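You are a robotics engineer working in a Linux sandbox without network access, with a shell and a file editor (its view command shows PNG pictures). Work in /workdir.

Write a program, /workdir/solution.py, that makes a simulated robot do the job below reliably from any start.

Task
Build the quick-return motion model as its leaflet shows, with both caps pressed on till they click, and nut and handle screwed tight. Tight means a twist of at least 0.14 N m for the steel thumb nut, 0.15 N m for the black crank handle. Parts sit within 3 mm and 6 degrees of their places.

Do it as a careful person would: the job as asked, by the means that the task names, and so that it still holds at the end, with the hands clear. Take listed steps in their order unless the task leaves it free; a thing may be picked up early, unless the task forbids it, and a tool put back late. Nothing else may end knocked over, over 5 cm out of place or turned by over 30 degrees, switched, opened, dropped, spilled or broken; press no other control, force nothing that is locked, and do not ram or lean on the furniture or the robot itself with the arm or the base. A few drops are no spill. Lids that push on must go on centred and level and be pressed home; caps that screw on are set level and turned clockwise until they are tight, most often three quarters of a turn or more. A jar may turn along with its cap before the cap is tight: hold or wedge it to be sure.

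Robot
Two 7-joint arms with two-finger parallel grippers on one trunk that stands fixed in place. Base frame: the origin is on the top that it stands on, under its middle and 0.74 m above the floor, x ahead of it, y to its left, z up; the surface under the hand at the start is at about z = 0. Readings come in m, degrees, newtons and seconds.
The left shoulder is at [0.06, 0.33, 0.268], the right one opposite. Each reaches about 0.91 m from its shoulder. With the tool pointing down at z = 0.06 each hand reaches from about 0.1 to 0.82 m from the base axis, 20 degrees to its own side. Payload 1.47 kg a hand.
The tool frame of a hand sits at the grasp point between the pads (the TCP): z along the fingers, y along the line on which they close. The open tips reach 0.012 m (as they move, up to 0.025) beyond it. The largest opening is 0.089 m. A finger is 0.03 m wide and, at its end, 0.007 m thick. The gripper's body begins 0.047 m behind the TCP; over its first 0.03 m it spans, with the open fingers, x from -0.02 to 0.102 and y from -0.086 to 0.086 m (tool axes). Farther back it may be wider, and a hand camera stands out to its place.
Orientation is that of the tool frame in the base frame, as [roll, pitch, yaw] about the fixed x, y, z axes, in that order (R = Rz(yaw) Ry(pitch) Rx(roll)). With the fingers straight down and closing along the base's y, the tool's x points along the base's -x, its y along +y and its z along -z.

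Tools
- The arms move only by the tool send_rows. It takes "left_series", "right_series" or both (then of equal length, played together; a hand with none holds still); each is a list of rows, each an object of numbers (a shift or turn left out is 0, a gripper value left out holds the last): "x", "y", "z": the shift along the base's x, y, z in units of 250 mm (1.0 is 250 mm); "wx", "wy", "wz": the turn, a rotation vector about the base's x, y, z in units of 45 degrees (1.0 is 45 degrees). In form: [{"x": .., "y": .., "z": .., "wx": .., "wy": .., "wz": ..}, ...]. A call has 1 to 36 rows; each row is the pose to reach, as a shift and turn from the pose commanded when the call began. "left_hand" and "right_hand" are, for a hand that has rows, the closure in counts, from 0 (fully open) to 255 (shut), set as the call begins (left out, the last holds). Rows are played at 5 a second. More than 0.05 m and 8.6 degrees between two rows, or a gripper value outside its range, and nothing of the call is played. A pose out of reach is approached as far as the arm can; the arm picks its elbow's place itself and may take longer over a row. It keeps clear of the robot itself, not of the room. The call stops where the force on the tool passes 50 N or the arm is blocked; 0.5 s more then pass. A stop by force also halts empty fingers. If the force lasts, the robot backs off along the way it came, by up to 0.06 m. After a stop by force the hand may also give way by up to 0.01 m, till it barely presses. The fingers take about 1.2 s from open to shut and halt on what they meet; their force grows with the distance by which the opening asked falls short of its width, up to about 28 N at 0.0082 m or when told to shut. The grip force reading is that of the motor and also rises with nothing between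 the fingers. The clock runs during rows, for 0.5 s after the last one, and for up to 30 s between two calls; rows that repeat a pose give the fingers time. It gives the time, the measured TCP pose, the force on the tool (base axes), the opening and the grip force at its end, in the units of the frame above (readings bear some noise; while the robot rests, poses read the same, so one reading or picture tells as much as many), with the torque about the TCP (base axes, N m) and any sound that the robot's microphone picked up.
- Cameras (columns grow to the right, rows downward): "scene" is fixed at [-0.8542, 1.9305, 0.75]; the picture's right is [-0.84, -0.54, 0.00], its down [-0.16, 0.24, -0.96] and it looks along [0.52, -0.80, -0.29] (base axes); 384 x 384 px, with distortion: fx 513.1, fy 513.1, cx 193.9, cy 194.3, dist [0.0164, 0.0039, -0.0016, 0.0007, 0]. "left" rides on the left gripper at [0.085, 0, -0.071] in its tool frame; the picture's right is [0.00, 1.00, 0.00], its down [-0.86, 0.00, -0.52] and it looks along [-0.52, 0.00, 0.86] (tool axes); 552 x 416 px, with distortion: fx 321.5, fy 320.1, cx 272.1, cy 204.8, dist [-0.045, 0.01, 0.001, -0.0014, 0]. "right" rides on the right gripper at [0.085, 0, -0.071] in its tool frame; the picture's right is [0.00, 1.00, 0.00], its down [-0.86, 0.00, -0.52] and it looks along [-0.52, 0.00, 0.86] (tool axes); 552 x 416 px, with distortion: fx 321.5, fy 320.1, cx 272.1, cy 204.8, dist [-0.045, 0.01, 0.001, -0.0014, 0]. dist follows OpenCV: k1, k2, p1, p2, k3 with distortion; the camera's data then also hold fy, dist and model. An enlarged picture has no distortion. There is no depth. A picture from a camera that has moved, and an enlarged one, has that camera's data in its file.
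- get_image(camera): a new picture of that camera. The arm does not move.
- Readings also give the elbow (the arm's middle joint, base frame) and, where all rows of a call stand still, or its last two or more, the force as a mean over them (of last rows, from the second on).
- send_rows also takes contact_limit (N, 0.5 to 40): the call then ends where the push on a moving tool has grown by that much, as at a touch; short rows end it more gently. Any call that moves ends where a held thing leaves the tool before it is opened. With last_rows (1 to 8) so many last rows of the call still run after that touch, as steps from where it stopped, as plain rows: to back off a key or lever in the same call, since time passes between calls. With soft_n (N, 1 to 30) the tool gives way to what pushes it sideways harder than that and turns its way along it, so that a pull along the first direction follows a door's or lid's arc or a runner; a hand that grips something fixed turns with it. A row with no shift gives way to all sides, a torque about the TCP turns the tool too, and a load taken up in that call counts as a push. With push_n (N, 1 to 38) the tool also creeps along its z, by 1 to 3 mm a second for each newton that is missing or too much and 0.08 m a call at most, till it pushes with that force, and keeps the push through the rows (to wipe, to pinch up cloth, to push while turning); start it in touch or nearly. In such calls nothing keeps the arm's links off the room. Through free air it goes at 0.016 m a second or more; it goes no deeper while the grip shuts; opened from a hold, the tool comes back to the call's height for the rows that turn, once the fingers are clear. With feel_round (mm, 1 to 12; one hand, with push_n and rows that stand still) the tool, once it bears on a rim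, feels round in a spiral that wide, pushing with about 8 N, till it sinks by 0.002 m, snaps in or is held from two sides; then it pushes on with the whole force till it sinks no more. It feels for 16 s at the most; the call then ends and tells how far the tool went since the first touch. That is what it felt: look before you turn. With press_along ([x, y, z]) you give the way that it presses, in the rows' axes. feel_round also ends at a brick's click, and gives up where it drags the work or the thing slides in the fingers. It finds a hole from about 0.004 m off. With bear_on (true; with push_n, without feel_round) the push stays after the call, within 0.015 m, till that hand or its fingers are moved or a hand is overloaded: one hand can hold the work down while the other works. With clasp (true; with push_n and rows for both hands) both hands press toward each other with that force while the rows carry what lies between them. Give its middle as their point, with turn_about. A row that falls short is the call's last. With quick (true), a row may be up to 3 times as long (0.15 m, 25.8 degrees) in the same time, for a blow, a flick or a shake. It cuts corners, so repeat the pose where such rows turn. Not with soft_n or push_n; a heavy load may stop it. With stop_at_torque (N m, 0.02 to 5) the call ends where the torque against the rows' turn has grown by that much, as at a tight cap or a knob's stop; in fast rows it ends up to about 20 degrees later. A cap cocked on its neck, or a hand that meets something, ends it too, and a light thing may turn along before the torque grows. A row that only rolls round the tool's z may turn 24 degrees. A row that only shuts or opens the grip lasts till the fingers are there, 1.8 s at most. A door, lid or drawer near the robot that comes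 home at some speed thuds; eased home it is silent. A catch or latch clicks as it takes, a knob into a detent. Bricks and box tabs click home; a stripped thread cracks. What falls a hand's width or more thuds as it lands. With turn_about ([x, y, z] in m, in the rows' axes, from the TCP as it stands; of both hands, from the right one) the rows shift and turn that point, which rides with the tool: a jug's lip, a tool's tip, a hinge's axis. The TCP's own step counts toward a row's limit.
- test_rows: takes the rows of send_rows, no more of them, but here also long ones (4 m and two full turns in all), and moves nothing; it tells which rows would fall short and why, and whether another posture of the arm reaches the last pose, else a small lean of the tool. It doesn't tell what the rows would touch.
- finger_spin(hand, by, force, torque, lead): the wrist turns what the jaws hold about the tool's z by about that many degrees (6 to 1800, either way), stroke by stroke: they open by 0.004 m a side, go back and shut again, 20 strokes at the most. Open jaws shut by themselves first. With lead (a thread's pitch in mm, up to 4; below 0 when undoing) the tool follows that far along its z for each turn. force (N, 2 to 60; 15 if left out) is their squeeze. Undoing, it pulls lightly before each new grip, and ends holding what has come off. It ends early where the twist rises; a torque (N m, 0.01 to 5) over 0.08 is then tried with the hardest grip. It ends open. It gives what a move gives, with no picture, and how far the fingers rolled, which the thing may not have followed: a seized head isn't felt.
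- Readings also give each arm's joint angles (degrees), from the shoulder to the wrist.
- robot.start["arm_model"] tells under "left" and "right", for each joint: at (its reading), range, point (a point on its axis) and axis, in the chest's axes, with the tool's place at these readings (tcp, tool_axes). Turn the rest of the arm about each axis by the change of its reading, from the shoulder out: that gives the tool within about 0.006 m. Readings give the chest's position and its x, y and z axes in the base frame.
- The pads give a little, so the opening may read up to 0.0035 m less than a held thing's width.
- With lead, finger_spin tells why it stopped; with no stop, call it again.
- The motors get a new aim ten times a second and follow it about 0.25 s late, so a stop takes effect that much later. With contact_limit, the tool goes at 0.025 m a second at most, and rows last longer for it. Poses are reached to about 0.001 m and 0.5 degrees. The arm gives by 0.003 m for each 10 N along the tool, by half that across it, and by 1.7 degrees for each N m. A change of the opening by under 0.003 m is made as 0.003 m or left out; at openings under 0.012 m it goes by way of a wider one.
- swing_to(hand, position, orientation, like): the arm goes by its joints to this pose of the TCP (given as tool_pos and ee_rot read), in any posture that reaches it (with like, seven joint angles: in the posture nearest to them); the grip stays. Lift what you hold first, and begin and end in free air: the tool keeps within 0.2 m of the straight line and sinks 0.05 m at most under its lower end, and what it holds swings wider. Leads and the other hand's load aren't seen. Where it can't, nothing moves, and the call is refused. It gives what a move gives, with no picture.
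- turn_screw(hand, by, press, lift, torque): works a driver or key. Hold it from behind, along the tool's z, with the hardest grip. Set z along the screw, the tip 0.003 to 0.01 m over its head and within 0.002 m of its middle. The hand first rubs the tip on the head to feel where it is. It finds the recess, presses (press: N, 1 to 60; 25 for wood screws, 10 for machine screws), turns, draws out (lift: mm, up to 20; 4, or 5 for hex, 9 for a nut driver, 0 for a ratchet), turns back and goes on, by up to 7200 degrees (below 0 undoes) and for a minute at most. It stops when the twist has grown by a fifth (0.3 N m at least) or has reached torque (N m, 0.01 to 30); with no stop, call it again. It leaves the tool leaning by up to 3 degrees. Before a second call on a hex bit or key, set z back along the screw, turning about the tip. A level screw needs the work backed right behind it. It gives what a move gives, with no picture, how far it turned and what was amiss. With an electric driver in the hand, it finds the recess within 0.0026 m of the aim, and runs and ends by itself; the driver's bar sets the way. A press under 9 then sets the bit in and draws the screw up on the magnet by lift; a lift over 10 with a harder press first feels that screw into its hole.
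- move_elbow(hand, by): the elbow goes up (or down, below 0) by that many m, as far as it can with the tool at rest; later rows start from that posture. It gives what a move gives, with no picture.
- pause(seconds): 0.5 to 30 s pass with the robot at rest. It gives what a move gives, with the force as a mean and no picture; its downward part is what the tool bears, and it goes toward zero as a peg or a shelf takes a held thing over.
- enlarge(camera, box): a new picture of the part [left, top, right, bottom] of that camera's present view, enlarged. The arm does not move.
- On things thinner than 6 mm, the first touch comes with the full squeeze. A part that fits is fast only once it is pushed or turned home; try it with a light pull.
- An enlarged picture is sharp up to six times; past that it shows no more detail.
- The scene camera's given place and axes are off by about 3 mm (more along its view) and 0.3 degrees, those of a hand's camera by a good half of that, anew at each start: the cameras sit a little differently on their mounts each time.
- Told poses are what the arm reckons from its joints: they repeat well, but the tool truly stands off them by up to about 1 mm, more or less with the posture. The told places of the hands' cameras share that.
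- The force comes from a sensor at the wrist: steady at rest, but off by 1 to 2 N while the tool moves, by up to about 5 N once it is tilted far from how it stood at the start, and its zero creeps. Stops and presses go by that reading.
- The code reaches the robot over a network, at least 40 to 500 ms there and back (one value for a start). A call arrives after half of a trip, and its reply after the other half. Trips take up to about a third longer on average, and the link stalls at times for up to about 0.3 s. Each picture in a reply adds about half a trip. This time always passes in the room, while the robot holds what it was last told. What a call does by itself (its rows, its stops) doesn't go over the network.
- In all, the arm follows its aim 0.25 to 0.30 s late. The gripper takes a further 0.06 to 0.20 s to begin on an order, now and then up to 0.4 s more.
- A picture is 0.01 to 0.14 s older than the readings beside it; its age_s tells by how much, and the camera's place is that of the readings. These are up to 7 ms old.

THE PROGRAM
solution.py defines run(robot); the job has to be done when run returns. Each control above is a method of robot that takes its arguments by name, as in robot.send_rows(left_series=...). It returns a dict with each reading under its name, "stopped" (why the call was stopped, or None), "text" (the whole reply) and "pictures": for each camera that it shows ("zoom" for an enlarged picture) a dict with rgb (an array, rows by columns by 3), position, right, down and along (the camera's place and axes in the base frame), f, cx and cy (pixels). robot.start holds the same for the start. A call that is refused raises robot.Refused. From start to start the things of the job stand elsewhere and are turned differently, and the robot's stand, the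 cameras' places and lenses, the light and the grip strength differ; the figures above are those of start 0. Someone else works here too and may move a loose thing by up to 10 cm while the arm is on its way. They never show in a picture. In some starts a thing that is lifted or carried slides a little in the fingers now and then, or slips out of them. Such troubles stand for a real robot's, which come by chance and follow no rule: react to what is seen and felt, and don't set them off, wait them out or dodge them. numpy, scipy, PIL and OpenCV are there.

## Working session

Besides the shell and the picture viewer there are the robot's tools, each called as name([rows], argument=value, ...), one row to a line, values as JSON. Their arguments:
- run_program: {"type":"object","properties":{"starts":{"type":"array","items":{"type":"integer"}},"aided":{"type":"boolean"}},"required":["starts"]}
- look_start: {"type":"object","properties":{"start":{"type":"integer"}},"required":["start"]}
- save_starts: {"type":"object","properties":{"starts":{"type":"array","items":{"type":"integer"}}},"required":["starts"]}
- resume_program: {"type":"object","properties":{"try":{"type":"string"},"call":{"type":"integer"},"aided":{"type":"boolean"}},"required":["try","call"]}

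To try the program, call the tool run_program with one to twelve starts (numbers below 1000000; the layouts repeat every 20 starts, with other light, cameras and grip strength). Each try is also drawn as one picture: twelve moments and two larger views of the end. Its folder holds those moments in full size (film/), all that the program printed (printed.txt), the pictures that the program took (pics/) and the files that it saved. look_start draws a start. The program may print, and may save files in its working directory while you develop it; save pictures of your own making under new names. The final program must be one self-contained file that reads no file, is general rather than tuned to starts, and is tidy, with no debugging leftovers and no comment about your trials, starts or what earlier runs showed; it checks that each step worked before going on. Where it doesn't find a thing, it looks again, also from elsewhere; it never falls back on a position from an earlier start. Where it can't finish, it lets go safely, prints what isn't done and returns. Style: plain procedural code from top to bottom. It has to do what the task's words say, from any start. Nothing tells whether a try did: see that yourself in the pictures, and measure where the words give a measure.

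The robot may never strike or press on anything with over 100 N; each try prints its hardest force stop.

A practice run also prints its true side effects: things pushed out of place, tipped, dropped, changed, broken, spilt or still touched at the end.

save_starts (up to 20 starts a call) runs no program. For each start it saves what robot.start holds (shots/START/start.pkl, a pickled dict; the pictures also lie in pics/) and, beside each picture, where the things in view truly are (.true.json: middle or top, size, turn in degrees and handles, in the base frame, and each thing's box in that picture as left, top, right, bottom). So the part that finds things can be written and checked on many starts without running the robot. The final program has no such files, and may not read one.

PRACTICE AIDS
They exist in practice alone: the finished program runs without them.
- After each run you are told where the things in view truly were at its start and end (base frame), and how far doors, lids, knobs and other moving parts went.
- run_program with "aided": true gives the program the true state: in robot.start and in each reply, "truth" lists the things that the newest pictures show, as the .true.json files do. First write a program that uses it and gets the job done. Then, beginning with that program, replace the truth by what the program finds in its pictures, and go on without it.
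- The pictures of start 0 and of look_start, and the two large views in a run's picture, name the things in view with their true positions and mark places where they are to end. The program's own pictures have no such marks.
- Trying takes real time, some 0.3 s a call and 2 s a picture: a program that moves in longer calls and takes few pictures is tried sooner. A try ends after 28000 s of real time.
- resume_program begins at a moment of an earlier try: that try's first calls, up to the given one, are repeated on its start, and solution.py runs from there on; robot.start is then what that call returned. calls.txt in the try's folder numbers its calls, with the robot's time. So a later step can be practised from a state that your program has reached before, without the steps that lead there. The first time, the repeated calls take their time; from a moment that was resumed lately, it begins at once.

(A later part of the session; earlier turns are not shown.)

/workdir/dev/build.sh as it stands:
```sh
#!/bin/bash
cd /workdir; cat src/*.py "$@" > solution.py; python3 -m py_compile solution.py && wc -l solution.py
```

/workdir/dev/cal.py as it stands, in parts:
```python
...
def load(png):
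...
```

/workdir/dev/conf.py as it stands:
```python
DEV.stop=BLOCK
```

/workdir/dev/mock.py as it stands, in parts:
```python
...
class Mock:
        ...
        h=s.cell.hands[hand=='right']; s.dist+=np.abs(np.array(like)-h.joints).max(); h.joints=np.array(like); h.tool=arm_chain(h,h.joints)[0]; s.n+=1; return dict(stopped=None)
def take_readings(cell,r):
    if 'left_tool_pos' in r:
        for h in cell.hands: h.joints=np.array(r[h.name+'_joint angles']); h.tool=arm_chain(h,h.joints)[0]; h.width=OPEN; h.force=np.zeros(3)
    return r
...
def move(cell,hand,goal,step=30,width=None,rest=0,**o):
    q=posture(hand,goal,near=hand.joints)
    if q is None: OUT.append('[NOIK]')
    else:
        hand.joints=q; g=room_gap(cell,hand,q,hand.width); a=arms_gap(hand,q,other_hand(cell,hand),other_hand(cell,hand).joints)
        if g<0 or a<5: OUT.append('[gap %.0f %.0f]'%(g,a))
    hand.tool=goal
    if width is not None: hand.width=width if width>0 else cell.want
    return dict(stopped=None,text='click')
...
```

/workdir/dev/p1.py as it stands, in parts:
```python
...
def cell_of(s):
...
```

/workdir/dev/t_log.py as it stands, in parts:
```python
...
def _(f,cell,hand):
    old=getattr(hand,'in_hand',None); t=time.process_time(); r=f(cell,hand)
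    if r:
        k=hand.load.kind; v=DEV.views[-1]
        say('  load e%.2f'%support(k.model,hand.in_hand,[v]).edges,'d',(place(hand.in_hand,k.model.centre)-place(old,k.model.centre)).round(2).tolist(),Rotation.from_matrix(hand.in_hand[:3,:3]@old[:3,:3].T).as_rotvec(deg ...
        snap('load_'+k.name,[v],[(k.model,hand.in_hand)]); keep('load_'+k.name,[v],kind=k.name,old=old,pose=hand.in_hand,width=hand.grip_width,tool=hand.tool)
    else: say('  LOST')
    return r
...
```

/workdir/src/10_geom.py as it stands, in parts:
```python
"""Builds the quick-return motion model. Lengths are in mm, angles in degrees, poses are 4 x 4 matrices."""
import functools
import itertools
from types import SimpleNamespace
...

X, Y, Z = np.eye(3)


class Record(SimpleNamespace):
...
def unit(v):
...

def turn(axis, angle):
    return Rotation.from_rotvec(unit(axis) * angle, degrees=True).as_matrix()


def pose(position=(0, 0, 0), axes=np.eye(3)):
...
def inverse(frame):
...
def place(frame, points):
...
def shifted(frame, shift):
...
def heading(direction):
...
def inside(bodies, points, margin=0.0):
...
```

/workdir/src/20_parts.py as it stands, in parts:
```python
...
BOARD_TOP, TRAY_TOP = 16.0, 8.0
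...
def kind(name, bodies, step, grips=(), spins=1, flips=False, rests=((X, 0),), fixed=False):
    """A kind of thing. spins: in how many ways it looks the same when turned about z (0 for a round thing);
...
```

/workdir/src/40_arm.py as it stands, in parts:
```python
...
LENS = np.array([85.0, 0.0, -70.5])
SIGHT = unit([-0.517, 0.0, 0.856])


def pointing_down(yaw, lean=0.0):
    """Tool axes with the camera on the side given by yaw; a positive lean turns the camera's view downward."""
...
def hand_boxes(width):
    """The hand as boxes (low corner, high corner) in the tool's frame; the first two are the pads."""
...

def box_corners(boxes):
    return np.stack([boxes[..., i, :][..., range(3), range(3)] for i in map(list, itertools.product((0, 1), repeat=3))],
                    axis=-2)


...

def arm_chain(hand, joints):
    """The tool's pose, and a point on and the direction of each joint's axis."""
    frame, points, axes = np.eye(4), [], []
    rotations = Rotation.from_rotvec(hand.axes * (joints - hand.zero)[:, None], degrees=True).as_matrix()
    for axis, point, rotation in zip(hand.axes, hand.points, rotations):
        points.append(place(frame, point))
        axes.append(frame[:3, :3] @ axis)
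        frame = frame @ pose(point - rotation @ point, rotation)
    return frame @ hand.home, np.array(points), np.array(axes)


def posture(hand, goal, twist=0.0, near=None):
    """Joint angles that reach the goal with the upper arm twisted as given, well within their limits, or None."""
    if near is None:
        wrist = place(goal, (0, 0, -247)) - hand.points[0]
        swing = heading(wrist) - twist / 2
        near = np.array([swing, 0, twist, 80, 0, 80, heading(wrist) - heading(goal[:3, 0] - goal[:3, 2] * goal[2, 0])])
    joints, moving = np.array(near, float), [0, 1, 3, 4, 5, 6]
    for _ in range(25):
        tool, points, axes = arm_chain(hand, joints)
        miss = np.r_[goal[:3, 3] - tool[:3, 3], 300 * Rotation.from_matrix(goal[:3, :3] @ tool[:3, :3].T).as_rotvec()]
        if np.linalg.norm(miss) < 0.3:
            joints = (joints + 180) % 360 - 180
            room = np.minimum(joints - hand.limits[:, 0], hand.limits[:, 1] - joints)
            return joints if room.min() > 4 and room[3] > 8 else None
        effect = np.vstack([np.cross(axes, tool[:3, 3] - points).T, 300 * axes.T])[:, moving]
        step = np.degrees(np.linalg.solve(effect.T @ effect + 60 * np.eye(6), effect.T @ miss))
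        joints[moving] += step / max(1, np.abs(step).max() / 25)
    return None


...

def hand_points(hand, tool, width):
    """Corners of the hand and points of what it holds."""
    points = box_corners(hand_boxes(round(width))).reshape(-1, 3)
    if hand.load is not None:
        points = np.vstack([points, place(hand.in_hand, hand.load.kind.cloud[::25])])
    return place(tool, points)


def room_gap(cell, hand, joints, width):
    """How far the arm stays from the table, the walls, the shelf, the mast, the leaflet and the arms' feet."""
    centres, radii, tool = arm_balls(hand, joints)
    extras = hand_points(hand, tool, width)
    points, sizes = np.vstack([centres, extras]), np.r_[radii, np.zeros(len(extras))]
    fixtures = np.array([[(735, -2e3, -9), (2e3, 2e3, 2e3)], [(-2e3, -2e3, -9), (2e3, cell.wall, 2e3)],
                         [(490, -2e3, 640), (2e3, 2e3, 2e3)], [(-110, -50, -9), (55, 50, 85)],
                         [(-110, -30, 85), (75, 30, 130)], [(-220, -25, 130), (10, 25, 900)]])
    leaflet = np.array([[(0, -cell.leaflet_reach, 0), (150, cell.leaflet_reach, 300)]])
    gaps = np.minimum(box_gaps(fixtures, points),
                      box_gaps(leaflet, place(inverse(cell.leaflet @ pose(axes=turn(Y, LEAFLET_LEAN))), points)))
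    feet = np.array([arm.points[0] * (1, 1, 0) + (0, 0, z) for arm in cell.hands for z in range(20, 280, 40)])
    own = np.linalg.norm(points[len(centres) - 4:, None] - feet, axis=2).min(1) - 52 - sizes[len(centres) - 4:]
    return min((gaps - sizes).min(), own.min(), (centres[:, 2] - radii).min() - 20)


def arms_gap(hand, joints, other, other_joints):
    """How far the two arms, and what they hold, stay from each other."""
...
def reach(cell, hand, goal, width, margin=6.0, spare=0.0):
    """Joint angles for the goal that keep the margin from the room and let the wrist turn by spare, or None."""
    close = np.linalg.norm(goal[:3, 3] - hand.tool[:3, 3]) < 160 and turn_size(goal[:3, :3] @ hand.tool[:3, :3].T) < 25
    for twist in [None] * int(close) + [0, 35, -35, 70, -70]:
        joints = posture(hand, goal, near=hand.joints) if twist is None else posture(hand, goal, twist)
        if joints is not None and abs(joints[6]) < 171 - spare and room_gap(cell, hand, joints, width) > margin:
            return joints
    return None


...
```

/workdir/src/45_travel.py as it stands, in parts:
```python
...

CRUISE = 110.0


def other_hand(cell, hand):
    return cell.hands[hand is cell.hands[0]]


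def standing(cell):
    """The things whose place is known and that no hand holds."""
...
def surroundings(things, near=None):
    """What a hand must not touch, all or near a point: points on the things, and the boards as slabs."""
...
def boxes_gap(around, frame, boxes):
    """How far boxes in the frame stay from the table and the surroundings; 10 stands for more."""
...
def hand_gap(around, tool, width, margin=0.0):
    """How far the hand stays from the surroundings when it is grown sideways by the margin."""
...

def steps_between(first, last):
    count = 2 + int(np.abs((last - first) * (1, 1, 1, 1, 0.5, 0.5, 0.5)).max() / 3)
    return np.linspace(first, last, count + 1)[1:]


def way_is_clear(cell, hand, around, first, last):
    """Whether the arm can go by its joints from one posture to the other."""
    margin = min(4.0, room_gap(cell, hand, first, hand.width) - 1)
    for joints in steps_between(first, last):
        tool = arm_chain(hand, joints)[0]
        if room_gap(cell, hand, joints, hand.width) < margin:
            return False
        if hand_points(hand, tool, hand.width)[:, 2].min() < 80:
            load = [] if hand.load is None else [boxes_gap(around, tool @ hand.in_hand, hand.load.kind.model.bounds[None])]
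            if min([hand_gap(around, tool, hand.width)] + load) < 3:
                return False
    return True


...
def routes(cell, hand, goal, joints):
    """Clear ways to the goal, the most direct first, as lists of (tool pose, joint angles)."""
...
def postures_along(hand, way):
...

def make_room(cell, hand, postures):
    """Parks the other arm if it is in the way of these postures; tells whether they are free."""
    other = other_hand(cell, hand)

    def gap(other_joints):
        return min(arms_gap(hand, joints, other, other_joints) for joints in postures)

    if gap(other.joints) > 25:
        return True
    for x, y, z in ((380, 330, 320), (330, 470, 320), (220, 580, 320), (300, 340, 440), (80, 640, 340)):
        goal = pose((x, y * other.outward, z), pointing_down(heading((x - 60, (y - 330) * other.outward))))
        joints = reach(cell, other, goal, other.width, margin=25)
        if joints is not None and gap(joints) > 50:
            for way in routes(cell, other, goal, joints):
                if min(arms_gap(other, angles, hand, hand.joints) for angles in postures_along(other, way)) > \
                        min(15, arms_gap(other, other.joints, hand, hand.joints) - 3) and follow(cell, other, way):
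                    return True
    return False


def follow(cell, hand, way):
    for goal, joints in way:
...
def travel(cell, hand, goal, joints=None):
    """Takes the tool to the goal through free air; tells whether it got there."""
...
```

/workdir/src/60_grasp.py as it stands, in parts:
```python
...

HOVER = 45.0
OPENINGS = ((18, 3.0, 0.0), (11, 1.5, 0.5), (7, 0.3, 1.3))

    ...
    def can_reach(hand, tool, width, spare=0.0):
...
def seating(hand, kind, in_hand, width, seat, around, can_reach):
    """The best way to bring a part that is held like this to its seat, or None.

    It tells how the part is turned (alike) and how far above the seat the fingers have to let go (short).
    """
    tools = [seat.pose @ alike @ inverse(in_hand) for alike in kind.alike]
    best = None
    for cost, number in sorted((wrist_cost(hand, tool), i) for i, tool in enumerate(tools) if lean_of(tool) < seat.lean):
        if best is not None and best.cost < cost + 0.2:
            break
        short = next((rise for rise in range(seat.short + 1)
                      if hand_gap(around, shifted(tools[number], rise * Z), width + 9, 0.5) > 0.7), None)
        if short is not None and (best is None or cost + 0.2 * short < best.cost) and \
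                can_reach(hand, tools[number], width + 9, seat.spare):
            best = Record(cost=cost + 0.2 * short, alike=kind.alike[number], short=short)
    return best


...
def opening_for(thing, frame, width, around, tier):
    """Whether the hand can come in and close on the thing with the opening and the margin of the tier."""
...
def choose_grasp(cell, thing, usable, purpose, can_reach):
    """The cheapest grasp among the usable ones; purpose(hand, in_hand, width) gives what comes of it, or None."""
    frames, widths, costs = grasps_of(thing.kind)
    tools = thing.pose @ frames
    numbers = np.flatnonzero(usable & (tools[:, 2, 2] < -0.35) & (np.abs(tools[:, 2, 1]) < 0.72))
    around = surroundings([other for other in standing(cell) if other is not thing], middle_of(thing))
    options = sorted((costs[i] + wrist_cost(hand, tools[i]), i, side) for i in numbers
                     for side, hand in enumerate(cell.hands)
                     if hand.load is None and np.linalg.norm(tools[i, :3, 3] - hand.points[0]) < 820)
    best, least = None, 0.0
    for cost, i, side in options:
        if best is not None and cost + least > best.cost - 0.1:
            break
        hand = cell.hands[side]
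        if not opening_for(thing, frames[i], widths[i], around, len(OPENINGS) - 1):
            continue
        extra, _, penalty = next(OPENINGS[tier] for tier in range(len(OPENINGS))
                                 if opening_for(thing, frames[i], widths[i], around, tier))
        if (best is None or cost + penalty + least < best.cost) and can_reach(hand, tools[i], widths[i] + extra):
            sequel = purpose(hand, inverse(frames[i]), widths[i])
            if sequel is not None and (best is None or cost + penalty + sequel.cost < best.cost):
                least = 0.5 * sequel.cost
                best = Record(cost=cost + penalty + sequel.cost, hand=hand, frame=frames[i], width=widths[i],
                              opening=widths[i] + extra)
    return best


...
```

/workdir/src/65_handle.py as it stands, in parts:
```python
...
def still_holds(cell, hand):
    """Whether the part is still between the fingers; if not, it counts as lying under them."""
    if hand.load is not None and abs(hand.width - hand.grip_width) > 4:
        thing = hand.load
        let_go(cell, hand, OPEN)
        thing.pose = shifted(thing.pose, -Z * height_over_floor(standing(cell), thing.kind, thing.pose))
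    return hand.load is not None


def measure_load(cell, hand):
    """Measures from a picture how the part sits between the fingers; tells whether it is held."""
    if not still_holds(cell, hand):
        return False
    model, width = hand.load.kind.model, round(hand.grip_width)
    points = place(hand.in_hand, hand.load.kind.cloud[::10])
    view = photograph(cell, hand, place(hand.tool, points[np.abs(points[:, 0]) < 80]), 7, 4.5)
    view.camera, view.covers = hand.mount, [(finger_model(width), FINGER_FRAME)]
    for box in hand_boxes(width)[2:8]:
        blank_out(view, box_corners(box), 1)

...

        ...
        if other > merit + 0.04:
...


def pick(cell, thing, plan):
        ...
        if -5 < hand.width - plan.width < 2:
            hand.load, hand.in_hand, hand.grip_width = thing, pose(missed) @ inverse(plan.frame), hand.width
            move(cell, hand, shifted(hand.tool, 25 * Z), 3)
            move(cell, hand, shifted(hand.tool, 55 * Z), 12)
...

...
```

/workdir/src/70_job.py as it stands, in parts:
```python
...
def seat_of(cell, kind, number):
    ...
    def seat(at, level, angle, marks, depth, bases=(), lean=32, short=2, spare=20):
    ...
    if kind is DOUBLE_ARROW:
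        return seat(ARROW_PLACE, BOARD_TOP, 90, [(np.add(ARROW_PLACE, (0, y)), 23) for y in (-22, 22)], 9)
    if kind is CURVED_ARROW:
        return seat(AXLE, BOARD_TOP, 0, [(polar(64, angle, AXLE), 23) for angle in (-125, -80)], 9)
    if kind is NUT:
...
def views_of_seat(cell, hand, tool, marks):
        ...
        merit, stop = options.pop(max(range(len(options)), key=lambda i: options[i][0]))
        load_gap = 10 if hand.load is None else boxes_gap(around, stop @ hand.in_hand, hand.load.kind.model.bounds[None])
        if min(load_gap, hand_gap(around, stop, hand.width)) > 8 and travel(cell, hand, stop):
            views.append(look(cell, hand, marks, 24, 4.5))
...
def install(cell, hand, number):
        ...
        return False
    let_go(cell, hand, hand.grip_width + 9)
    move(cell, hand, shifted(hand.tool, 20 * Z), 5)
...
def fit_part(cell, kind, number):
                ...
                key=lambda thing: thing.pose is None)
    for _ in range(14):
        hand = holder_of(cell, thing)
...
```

```bash
cd /workdir && cat > dev/p2.py <<'E'
import sys; sys.argv=sys.argv[:1]; exec(open('/workdir/dev/mock.py').read())
cell=cell_of(35); cell.robot=Mock(cell); L,R=cell.hands
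for h in cell.hands:
    t,p,a=arm_chain(h,np.array([0,0,0,80,0,80,0.])); print(t.round(2),a.round(2))
    print(posture(h,pose((300,h.outward*330+200,200),pointing_down(0))),posture(h,pose((300,h.outward*330,200),pointing_down(40))),posture(h,pose((400,h.outward*330,200),pointing_down(0)),35))
E
python3 dev/p2.py
```

```text
[[  0.94  -0.     0.34 592.17]
 [ -0.    -1.    -0.   330.06]
 [  0.34  -0.    -0.94 490.98]
 [  0.     0.     0.     1.  ]] [[ 0.    0.   -1.  ]
 [ 0.    1.    0.  ]
 [ 0.   -0.   -1.  ]
 [ 0.    1.   -0.  ]
 [-0.98  0.   -0.17]
 [ 0.    1.   -0.  ]
 [-0.34  0.    0.94]]
[-39.8  -29.75   0.   149.33   0.01  60.43 -39.8 ] [  0.03 -48.02   0.   159.99  -0.01  68.03  40.03] [-38.21 -29.01  35.   144.13  18.44  61.59 -15.73]
[[   0.94    0.      0.34  592.11]
 [  -0.     -1.      0.   -329.82]
 [   0.34   -0.     -0.94  490.84]
 [   0.      0.      0.      1.  ]] [[ 0.    0.    1.  ]
 [ 0.    1.    0.  ]
 [ 0.    0.    1.  ]
 [ 0.    1.    0.  ]
 [ 0.98 -0.    0.17]
 [ 0.    1.   -0.  ]
 [ 0.34  0.   -0.94]]
[ 39.76 -29.72   0.   149.34  -0.    60.38  39.77] [ -0.03 -47.96   0.   159.96  -0.    68.   -40.03] [-38.25 -28.98  35.   144.1   18.41  61.57 -15.76]
```

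```bash
cd /workdir && cat > dev/ed.py <<'E'
def sub(f,a,b):
    f='/workdir/'+(f if '/' in f else __import__('glob').glob('/workdir/src/%s*'%f)[0][9:]); s=open(f).read(); assert s.count(a)==1,(f,s.count(a),a); open(f,'w').write(s.replace(a,b))
def redef(f,name,new):
    import re
    f='/workdir/'+(f if '/' in f else __import__('glob').glob('/workdir/src/%s*'%f)[0][9:]); s=open(f).read()
    m=re.search(r'^def %s\(.*?(?=\n\n\n\S|\n*\Z)'%name,s,re.S|re.M); assert m,name
    open(f,'w').write(s[:m.start()]+new.strip('\n')+s[m.end():])
E
python3 - <<'E'
exec(open('/workdir/dev/ed.py').read())
sub('40','''        wrist = place(goal, (0, 0, -247)) - hand.points[0]
        swing = heading(wrist) - twist / 2
        near = np.array([swing, 0, twist, 80, 0, 80, heading(wrist) - heading(goal[:3, 0] - goal[:3, 2] * goal[2, 0])])
''','''        bearing = -hand.outward * heading(place(goal, (0, 0, -247)) - hand.points[0])
        roll = bearing + hand.outward * heading(goal[:3, 0] - goal[:3, 2] * goal[2, 0])
        near = np.array([bearing - 0.8 * twist, 0, twist, 110, 0, 70, roll])
''')
sub('40','''    return min((gaps - sizes).min(), own.min(), (centres[:, 2] - radii).min() - 20)''',
'''    shoulder = np.linalg.norm(points - other_hand(cell, hand).points[0], axis=1) - 120
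    return min((np.minimum(gaps, shoulder) - sizes).min(), own.min(), (centres[:, 2] - radii).min() - 20)''')
sub('40','the leaflet and the arms\' feet."""','the leaflet and the other arm\'s base."""')
sub('45','''def other_hand(cell, hand):
    return cell.hands[hand is cell.hands[0]]


''','')
sub('40','def take_readings(','''def other_hand(cell, hand):
    return cell.hands[hand is cell.hands[0]]


def take_readings(''')
redef('45','make_room','''
def make_room(cell, hand, postures):
    """Parks the other arm if it is in the way of these postures; tells whether they are free."""
    other = other_hand(cell, hand)

    def gap(other_joints):
        return min(arms_gap(hand, joints, other, other_joints) for joints in postures)

    if gap(other.joints) > 25:
        return True
    goals = [pose((x, y * other.outward, z), pointing_down(heading((x - 60, (y - 330) * other.outward))))
             for x, y, z in PARKING]
    stops = [(goal, reach(cell, other, goal, other.width, margin=20)) for goal in goals]
    stops = [(min(gap(joints), 70), goal, joints) for goal, joints in stops if joints is not None]
    for room, goal, joints in sorted(stops, key=lambda stop: -stop[0]):
        for way in routes(cell, other, goal, joints) if room > 25 else ():
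            if min(arms_gap(other, angles, hand, hand.joints) for angles in postures_along(other, way)) > \\
                    min(15, arms_gap(other, other.joints, hand, hand.joints) - 3) and follow(cell, other, way):
                return True
    return False
''')
sub('45','CRUISE = 110.0\n','CRUISE = 110.0\nPARKING = ((400, 340, 320), (350, 500, 320), (220, 620, 320), (330, 340, 440), (60, 700, 330), (470, 400, 420))\n')
E
(timeout 570 python3 dev/mock.py $(seq 20 2 39) > /tmp/m1.txt 2>&1 &  timeout 570 python3 dev/mock.py $(seq 21 2 39) > /tmp/m2.txt 2>&1; wait); cat /tmp/m1.txt /tmp/m2.txt
```

```text
0 232s 143 | whe l1.0 | pin l1.9p15 159s | arm l2.7 | blo l3.8p180 | rai r1.1 | rai FAIL(90 at [344. 644.   6.]) | ram FAIL(117 at [ 216. -180.   33.]) | lin [NOVIEW] r1.1p15 [NOIK] | cap [T l [284. 538. 121.]] l5.3p165 lay 100 l4.1p90 25 l0.6 | cap FAIL(80 at [422. 231.   9.]) | han l0.4 | nut r3.1p45 lay 25 l0.2 | arr r1.1 | arr lay 0 r0.7 FAIL(0 at [ 370. -259.   14.]) 38s
2 106s 202 | whe l0.7 [NOIK] | pin | arm l2.1 | blo r3.5 | rai l1.6 | rai r1.1 [T r [114.  17.  77.]] [T r [115.  -8.  77.]] [T r [114.  17. 102.]] [T r [115.  -8. 102.]] [T r [89. 16. 77.]] [T r [90. -9. 77.]] | ram r0.7 | lin r2.0+11 [NOIK] | cap r5.8+7p150 lay 110 r4.5p90 [NOIK] 25 r0.8 13s | cap FAIL(83 at [332. 469.   9.]) | han l0.6 | nut [NOVIEW] r5.3+7p150 [gap -4 44] lay 115 l4.2p75 20 r0.2 | arr r1.3 [NOIK] lay 5 l2.1 0 l1.7 lay FAIL(0 at [ 270. -272.   14.]) 30s | arr r0.8 lay 0 r0.7 FAIL(0 at [ 370. -262.   14.]) 42s
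4 99s 157 | whe l2.4p15 [NOIK] | pin l0.8 | arm l1.4 | blo l2.3 | rai r2.6 | rai r1.0 | ram r0.8 | lin r1.2p15 | cap l4.9p180 lay 115 l4.0p90 [gap -6 231] 25 l0.7 33s | cap l1.0 | han l0.4 | nut l0.2 | arr r1.2 | arr r1.0 lay 0 r0.7 FAIL(0 at [ 370. -326.   14.]) 50s
1 107s 164 | whe [NOVIEW] l4.2p30 | pin l0.8 | arm l1.3 | blo l2.5 | rai r1.8 | rai FAIL(90 at [ 489. -376.    6.]) | ram r0.7 | lin r0.6 | cap r6.1p180 lay 115 r4.3p90 25 l0.6 21s | cap l3.8p75 lay 10 l0.6 | han l0.4 | nut r3.2p60 lay 5 l0.2 17s | arr r1.2 | arr r0.7 [NOIK] lay 0 FAIL(0 at [ 370. -247.   14.]) 48s
3 81s 166 | whe r1.2 | pin l0.8 | arm l2.7 | blo l2.5 | rai FAIL(0 at [ 425. -373.   15.]) | rai r0.7 | ram l1.3 | lin [NOVIEW] r1.1p15 [NOIK] | cap l5.2p180 lay 115 l4.2p90 25 r0.6 15s | cap l5.4p150 lay 95 l4.2p90 25 r0.6 | han l1.5 | nut FAIL(43 at [524. 307.  10.]) | arr r2.0 [NOIK] | arr r0.8 lay 0 r0.7 FAIL(0 at [ 370. -238.   14.]) 43s
5 336s 180 | whe l0.8 [NOIK] | pin | arm l3.0 | blo [NOVIEW] r5.7+7p30 [gap -6 42] lay 0 r2.3 | rai r0.7 | rai r1.3 [NOIK] | ram r0.8 | lin r1.2p15 | cap l5.0p180 lay 115 l4.1p90 [gap -12 287] [gap -20 292] lay 25 [T r [456. -32. 128.]] [T r [394. -50. 120.]] [T r [460. -41. 128.]] [T r [422. -87. 120.]] [T r [448. -25. 128.]] [T r [397. -26. 120.]] [T r [459. -52. 128.]] [T r [437. -24. 128.]] [T r [412.  -7. 120.]] r0.6 258s | cap r4.5+11p90 lay 25 r0.6 | han l0.4 | nut l0.2 | arr r1.1 [T r [ 239. -226.   71.]] [T r [ 214. -226.   71.]] [T r [ 189. -227.   71.]] [NOIK] | arr [NOVIEW] r2.1p15 lay 0 r0.7 FAIL(0 at [ 370. -334.   14.]) 63s
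```

```bash
cd /workdir && python3 --version && python3 - <<'E'
exec(open('/workdir/dev/ed.py').read())
sub('10','import functools\n','import bisect\nimport functools\n')
sub('10','''def turn(axis, angle):
    return Rotation.from_rotvec(unit(axis) * angle, degrees=True).as_matrix()
''','''def cross_matrix(vectors):
    """The matrices that take the cross product with the vectors."""
    return np.tensordot(vectors, CROSSES, 1)


def turn(axis, angle):
    """The rotation about the axis; or, for several axes and angles, the rotations."""
    cross, angle = cross_matrix(unit(axis)), np.radians(angle)[..., None, None]
    return np.eye(3) + np.sin(angle) * cross + (1 - np.cos(angle)) * cross @ cross
''')
sub('10','X, Y, Z = np.eye(3)\n','X, Y, Z = np.eye(3)\nCROSSES = np.cross(np.eye(3)[:, None], np.eye(3)).transpose(0, 2, 1)\n')
redef('40','arm_chain','''
def arm_chain(hand, joints):
    """The tool's pose, and a point on and the direction of each joint's axis."""
    links = np.tile(np.eye(4), (7, 1, 1))
    links[:, :3, :3] = turn(hand.axes, joints - hand.zero)
    links[:, :3, 3] = hand.points - np.einsum("kij,kj->ki", links[:, :3, :3], hand.points)
    links = np.array(list(itertools.accumulate(links, np.matmul)))
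    return (links[-1] @ hand.home, np.einsum("kij,kj->ki", links[:, :3, :3], hand.points) + links[:, :3, 3],
            np.einsum("kij,kj->ki", links[:, :3, :3], hand.axes))
''')
sub('40','''    for _ in range(25):
        tool, points, axes = arm_chain(hand, joints)
        miss = np.r_[goal[:3, 3] - tool[:3, 3], 300 * Rotation.from_matrix(goal[:3, :3] @ tool[:3, :3].T).as_rotvec()]
''','''    for _ in range(16):
        tool, points, axes = arm_chain(hand, joints)
        miss = np.append(goal[:3, 3] - tool[:3, 3], 300 * cv2.Rodrigues(goal[:3, :3] @ tool[:3, :3].T)[0])
''')
sub('40','''        effect = np.vstack([np.cross(axes, tool[:3, 3] - points).T, 300 * axes.T])[:, moving]
''','''        effect = np.vstack([np.einsum("kij,kj->ik", cross_matrix(axes), tool[:3, 3] - points), 300 * axes.T])[:, moving]
''')
sub('40','return joints if room.min() > 4 and room[3] > 8 else None','return joints if room.min() > slack else None')
sub('40','def posture(hand, goal, twist=0.0, near=None):','def posture(hand, goal, twist=0.0, near=None, slack=6.0):')
sub('40','with the upper arm twisted as given, well within their limits, or None','with the upper arm twisted as given, slack within their limits, or None')
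sub('40','''    close = np.linalg.norm(goal''','''    if np.linalg.norm(place(goal, (0, 0, -247)) - hand.points[0]) > 720:
        return None
    close = np.linalg.norm(goal''')
sub('40','''def hand_points(hand, tool, width):
    """Corners of the hand and points of what it holds."""
    points = box_corners(hand_boxes(round(width))).reshape(-1, 3)
''','''def hand_points(hand, tool, width):
    """Corners of the hand and points of what it holds."""
    points = box_corners(hand_boxes(round(width))).reshape(-1, 3)
''')
redef('40','box_corners','''
def box_corners(boxes):
    return np.where(CORNERS, boxes[..., 1:, :], boxes[..., :1, :])
''')
sub('40','SIGHT = unit([-0.517, 0.0, 0.856])\n','SIGHT = unit([-0.517, 0.0, 0.856])\nCORNERS = np.array(list(itertools.product((False, True), repeat=3)))\n')
sub('65','joints = posture(hand, goal, near=hand.joints)','joints = posture(hand, goal, near=hand.joints, slack=1)')
sub('dev/mock.py','posture(hand,goal,near=hand.joints)','posture(hand,goal,near=hand.joints,slack=0)')
sub('dev/mock.py',"OUT.append('[NOIK]')","OUT.append('[NOIK %s]'%hand.joints.round())")
sub('60','''        short = next((rise for rise in range(seat.short + 1)
                      if hand_gap(around, shifted(tools[number], rise * Z), width + 9, 0.5) > 0.7), None)
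        if short is not None and (best is None or cost + 0.2 * short < best.cost) and \\
                can_reach(hand, tools[number], width + 9, seat.spare):''','''        short = bisect.bisect(range(seat.short + 1), False,
                              key=lambda rise: hand_gap(around, shifted(tools[number], rise * Z), width + RELEASE, 0.3) > 0.7)
        if short <= seat.short and (best is None or cost + 0.2 * short < best.cost) and \\
                can_reach(hand, tools[number], width + RELEASE, seat.spare):''')
sub('60','HOVER = 45.0\n','HOVER, RELEASE = 45.0, 6.0\n')
sub('60','''    best, least = None, 0.0
    for cost, i, side in options:
        if best is not None and cost + least > best.cost - 0.1:
            break
        hand = cell.hands[side]
        if not opening_for(thing, frames[i], widths[i], around, len(OPENINGS) - 1):
            continue
''','''    best, least, sequels = None, 0.0, {}
    for cost, i, side in options:
        if best is not None and cost + least > best.cost - 0.1:
            break
        hand, in_hand = cell.hands[side], inverse(frames[i])
        key = (side, *np.round(in_hand[:3, 0 if thing.kind.spins else 2:].ravel(), 2))
        if sequels.get(key, True) is None or not opening_for(thing, frames[i], widths[i], around, len(OPENINGS) - 1):
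            continue
''')
sub('60','''            sequel = purpose(hand, inverse(frames[i]), widths[i])
''','''            sequel = sequels[key] = sequels.get(key) or purpose(hand, in_hand, widths[i])
''')
sub('65','abs(hand.width - hand.grip_width) > 4','abs(hand.width - hand.squeezed) > 4')
sub('65','''            hand.load, hand.in_hand, hand.grip_width = thing, pose(missed) @ inverse(plan.frame), hand.width
''','''            hand.load, hand.in_hand = thing, pose(missed) @ inverse(plan.frame)
            hand.grip_width, hand.squeezed = plan.width, hand.width
''')
sub('65','hand.load.kind.model, round(hand.grip_width)','hand.load.kind.model, round(hand.width)')
sub('70','hand.grip_width + 9','hand.grip_width + RELEASE')
sub('70','for y in (-22, 22)], 9)','for y in (-22, 22)], 9, short=4)')
sub('70','for angle in (-125, -80)], 9)','for angle in (-125, -80)], 9, short=4)')
sub('dev/t_log.py',"width=hand.grip_width","width=hand.width")
E
python3 -m cProfile -s cumtime dev/mock.py 35 | head -45 | cut -c1-900
```

```text
Python 3.13.15
15 23s 149 | whe r1.7 | pin l4.7p30 | arm l0.9 | blo l2.7 | rai r1.6 [NOIK [-23. -41.  70. 164.  55.  49.  -2.]] | rai r1.4 [T r [ 235. -248.   74.]] [T r [ 235. -248.   99.]] [NOIK [-23. -58.  70. 169.  64.  62. -11.]] | ram r0.7 | lin r0.9+11 | cap l1.4 | cap l1.0 | han l3.6p75 lay 10 r0.4 | nut l0.2 | arr r2.4p15 | arr r1.5 [T r [254. -43.  65.]] FAIL(0 at [ 355. -545.   14.])
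         16841326 function calls (16807025 primitive calls) in 23.574 seconds

   Ordered by: cumulative time

   ncalls  tottime  percall  cumtime  percall filename:lineno(function)
    390/1    0.004    0.000   23.575   23.575 {built-in method builtins.exec}
        1    0.000    0.000   23.575   23.575 mock.py:1(<module>)
       14    0.001    0.000   23.010    1.644 70_job.py:212(fit_part)
       15    0.015    0.001   14.865    0.991 60_grasp.py:149(plan_pick)
       16    0.047    0.003   13.199    0.825 60_grasp.py:115(choose_grasp)
    19021    2.580    0.000    9.244    0.000 45_travel.py:19(boxes_gap)
    17881    0.040    0.000    8.953    0.001 45_travel.py:31(hand_gap)
   107933    2.025    0.000    6.665    0.000 40_arm.py:39(box_gaps)
   938910    6.590    0.000    6.590    0.000 {method 'reduce' of 'numpy.ufunc' objects}
36580/16953    0.012    0.000    6.435    0.000 {built-in method builtins.all}
       26    0.000    0.000    6.258    0.241 70_job.py:195(install)
       26    0.001    0.000    6.196    0.238 70_job.py:127(line_up)
  142/126    0.000    0.000    5.989    0.048 mock.py:30(<lambda>)
      126    0.000    0.000    5.857    0.046 mock.py:35(_)
      126    0.001    0.000    5.854    0.046 45_travel.py:111(travel)
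      277    0.012    0.000    5.763    0.021 60_grasp.py:57(seating)
     1718    0.009    0.000    5.279    0.003 {built-in method _bisect.bisect_right}
     5821    0.016    0.000    5.270    0.001 60_grasp.py:68(<lambda>)
      211    0.001    0.000    5.204    0.025 60_grasp.py:157(<lambda>)
      273    0.005    0.000    5.001    0.018 45_travel.py:59(routes)
     1022    0.001    0.000    4.460    0.004 45_travel.py:71(<genexpr>)
      705    0.023    0.000    4.459    0.006 45_travel.py:41(way_is_clear)
     6444    0.016    0.000    4.256    0.001 60_grasp.py:106(opening_for)
     9033    0.600    0.000    3.553    0.000 40_arm.py:118(room_gap)
   556866    1.248    0.000    3.470    0.000 _linalg.py:2623(norm)
   139122    0.045    0.000    2.909    0.000 {method 'max' of 'numpy.ndarray' objects}
   139122    0.026    0.000    2.864    0.000 _methods.py:41(_amax)
       26    0.033    0.001    2.325    0.089 70_job.py:93(views_of_seat)
    12103    0.021    0.000    2.220    0.000 {built-in method builtins.sorted}
     1514    0.001    0.000    2.091    0.001 {built-in method builtins.next}
    43148    0.201    0.000    2.079    0.000 60_grasp.py:50(wrist_cost)
    38090    0.084    0.000    2.033    0.000 60_grasp.py:121(<genexpr>)
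   311050    0.600    0.000    1.684    0.000 10_geom.py:23(unit)
   102325    0.291    0.000    1.680    0.000 10_geom.py:61(angle_between)
    62384    0.439    0.000    1.640    0.000 10_geom.py:33(turn)
    27432    0.453    0.000    1.629    0.000 40_arm.py:72(arm_chain)
       31    0.742    0.024    1.621    0.052 60_grasp.py:19(grasps_of)
     1216    0.002    0.000    1.525    0.001 60_grasp.py:132(<genexpr>)
    31583    0.013    0.000    1.515    0.000 {method 'all' of 'numpy.ndarray' objects}
```

```bash
cd /workdir && cat > dev/p2.py <<'E'
import sys; sys.argv=sys.argv[:1]; exec(open('/workdir/dev/mock.py').read())
cell=cell_of(35); cell.robot=Mock(cell); L,R=cell.hands
for p in [(239,-396,40),(239,-396,120),(235,-248,74),(210,-330,40),(190,-330,40),(170,-330,40),(190,-330,120)]:
  for lean in (0,15):
    g=pose(p,pointing_down(0,lean)); o=[]
    for tw in (0,35,70):
        q=posture(R,g,tw,slack=0); o.append('%s %s'%(q if q is None else q.round(),q is not None and round(room_gap(cell,R,q,40))))
    print(p,lean,*o)
E
python3 dev/p2.py
```

```text
(239, -396, 40) 0 None False None False [-63. -62.  70. 179.  69.  63. -62.] -14
(239, -396, 40) 15 None False None False None False
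(239, -396, 120) 0 [-20. -58.   0. 178.   0.  61. -20.] 45 [-49. -66.  35. 176.  34.  69. -47.] 19 None False
(239, -396, 120) 15 None False None False None False
(235, -248, 74) 0 None False None False [-27. -89.  70. 176.  70.  91. -23.] 52
(235, -248, 74) 15 None False None False None False
(210, -330, 40) 0 None False None False None False
(210, -330, 40) 15 None False None False None False
(190, -330, 40) 0 None False None False None False
(190, -330, 40) 15 None False None False None False
(170, -330, 40) 0 None False None False None False
(170, -330, 40) 15 None False None False None False
(190, -330, 120) 0 None False None False None False
(190, -330, 120) 15 None False None False None False
```

```bash
cd /workdir && python3 - <<'E'
exec(open('/workdir/dev/ed.py').read())
sub('45','def steps_between(','''def is_free(around, hand, tool, margin):
    """Whether the hand and what it holds keep the margin from the surroundings."""
    if hand.load is not None:
        frame, kind = tool @ hand.in_hand, hand.load.kind
        lowest = place(frame, kind.cloud[::10])[:, 2].min()
        points = place(inverse(frame), around.points[around.points[:, 2] > lowest - margin])
        if lowest < BOARD_TOP + margin or inside(kind.model.bodies, points, 2.9).any():
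            return False
    return hand_gap(around, tool, hand.width) > margin


def steps_between(''')
sub('45','''        if room_gap(cell, hand, joints, hand.width) < margin:
            return False
        if hand_points(hand, tool, hand.width)[:, 2].min() < 80:
            load = [] if hand.load is None else [boxes_gap(around, tool @ hand.in_hand, hand.load.kind.model.bounds[None])]
            if min([hand_gap(around, tool, hand.width)] + load) < 3:
                return False
''','''        if room_gap(cell, hand, joints, hand.width) < margin or \\
                (hand_points(hand, tool, hand.width)[:, 2].min() < 80 and not is_free(around, hand, tool, 3)):
            return False
''')
sub('70','''        load_gap = 10 if hand.load is None else boxes_gap(around, stop @ hand.in_hand, hand.load.kind.model.bounds[None])
        if min(load_gap, hand_gap(around, stop, hand.width)) > 8 and travel(cell, hand, stop):''','''        joints = reach(cell, hand, stop, hand.width) if is_free(around, hand, shifted(stop, -6 * Z), 4) else None
        if joints is not None and travel(cell, hand, stop, joints):''')
sub('70','range(14)','range(8)')
E
python3 dev/mock.py 35; dev/build.sh dev/t_log.py
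```

```text
15 16s 125 | whe r1.7 | pin l4.7p30 | arm l0.9 | blo l2.7 | rai r1.6 [NOIK [-23. -41.  70. 164.  55.  49.  -2.]] | rai r1.4 [NOIK [-23. -58.  70. 169.  64.  62. -11.]] | ram r0.7 | lin r0.9+11 | cap l1.4 | cap l1.0 | han l3.6p75 lay 10 r0.4 | nut l0.2 | arr r2.4p15 | arr r1.5
2066 solution.py
```

run_program(starts=[15], aided=true)

```text
start 15: the program ran to its end; ended at 386 s after 246 calls; force stops 0; side effects: motion die is still touched; picture: runs/016_start15/film.png
truly, at the start (base frame, m): motion board middle [0.279, -0.1, 0.028], turned -90.0 degrees; blue crank wheel middle [0.247, 0.252, 0.027], turned 112.0 degrees; orange timing pin middle [0.489, 0.318, 0.026], turned -77.0 degrees; yellow slotted arm middle [0.4, 0.393, 0.02], turned -3.0 degrees; brass slide block middle [0.461, 0.248, 0.013], turned -139.0 degrees; guide rail middle [0.239, -0.396, 0.015], turned 79.0 degrees; guide rail middle [0.396, -0.364, 0.015], turned 4.0 degrees; green ram middle [0.342, -0.36, 0.03], turned 82.0 degrees; black link middle [0.265, -0.486, 0.021], turned 1.0 degrees; curved red arrow middle [0.355, -0.544, 0.012], turned -160.0 degrees; double red arrow middle [0.477, -0.437, 0.014], turned 62.0 degrees; white push cap middle [0.459, 0.173, 0.015], turned -93.0 degrees; steel thumb nut middle [0.337, 0.274, 0.015], turned -15.0 degrees; black crank handle middle [0.405, 0.176, 0.019], turned 168.0 degrees; motion model leaflet middle [0.626, -0.09, 0.133], turned -90.0 degrees; parts board middle [0.349, 0.273, 0.014], turned -93.0 degrees
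truly, at the end (base frame, m): motion board middle [0.279, -0.1, 0.028], turned -90.0 degrees; blue crank wheel middle [0.311, -0.07, 0.038], turned -91.0 degrees; orange timing pin middle [0.278, -0.07, 0.026], turned -86.0 degrees; yellow slotted arm middle [0.334, -0.072, 0.05], turned 102.0 degrees; brass slide block middle [0.461, 0.248, 0.093], turned -140.0 degrees; guide rail middle [0.239, -0.396, 0.015], turned 79.0 degrees; guide rail middle [0.396, -0.364, 0.015], turned 4.0 degrees; green ram middle [0.342, -0.36, 0.03], turned 82.0 degrees; black link middle [0.265, -0.486, 0.021], turned 1.0 degrees; curved red arrow middle [0.355, -0.544, 0.012], turned -160.0 degrees; double red arrow middle [0.477, -0.437, 0.014], turned 62.0 degrees; white push cap middle [0.459, 0.173, 0.015], turned -93.0 degrees; steel thumb nut middle [0.337, 0.274, 0.015], turned -15.0 degrees; black crank handle middle [0.405, 0.176, 0.019], turned 168.0 degrees; parts board middle [0.349, 0.273, 0.014], turned -93.0 degrees; parts board middle [0.349, -0.407, 0.009], turned -89.0 degrees
Not done: the slide block
```

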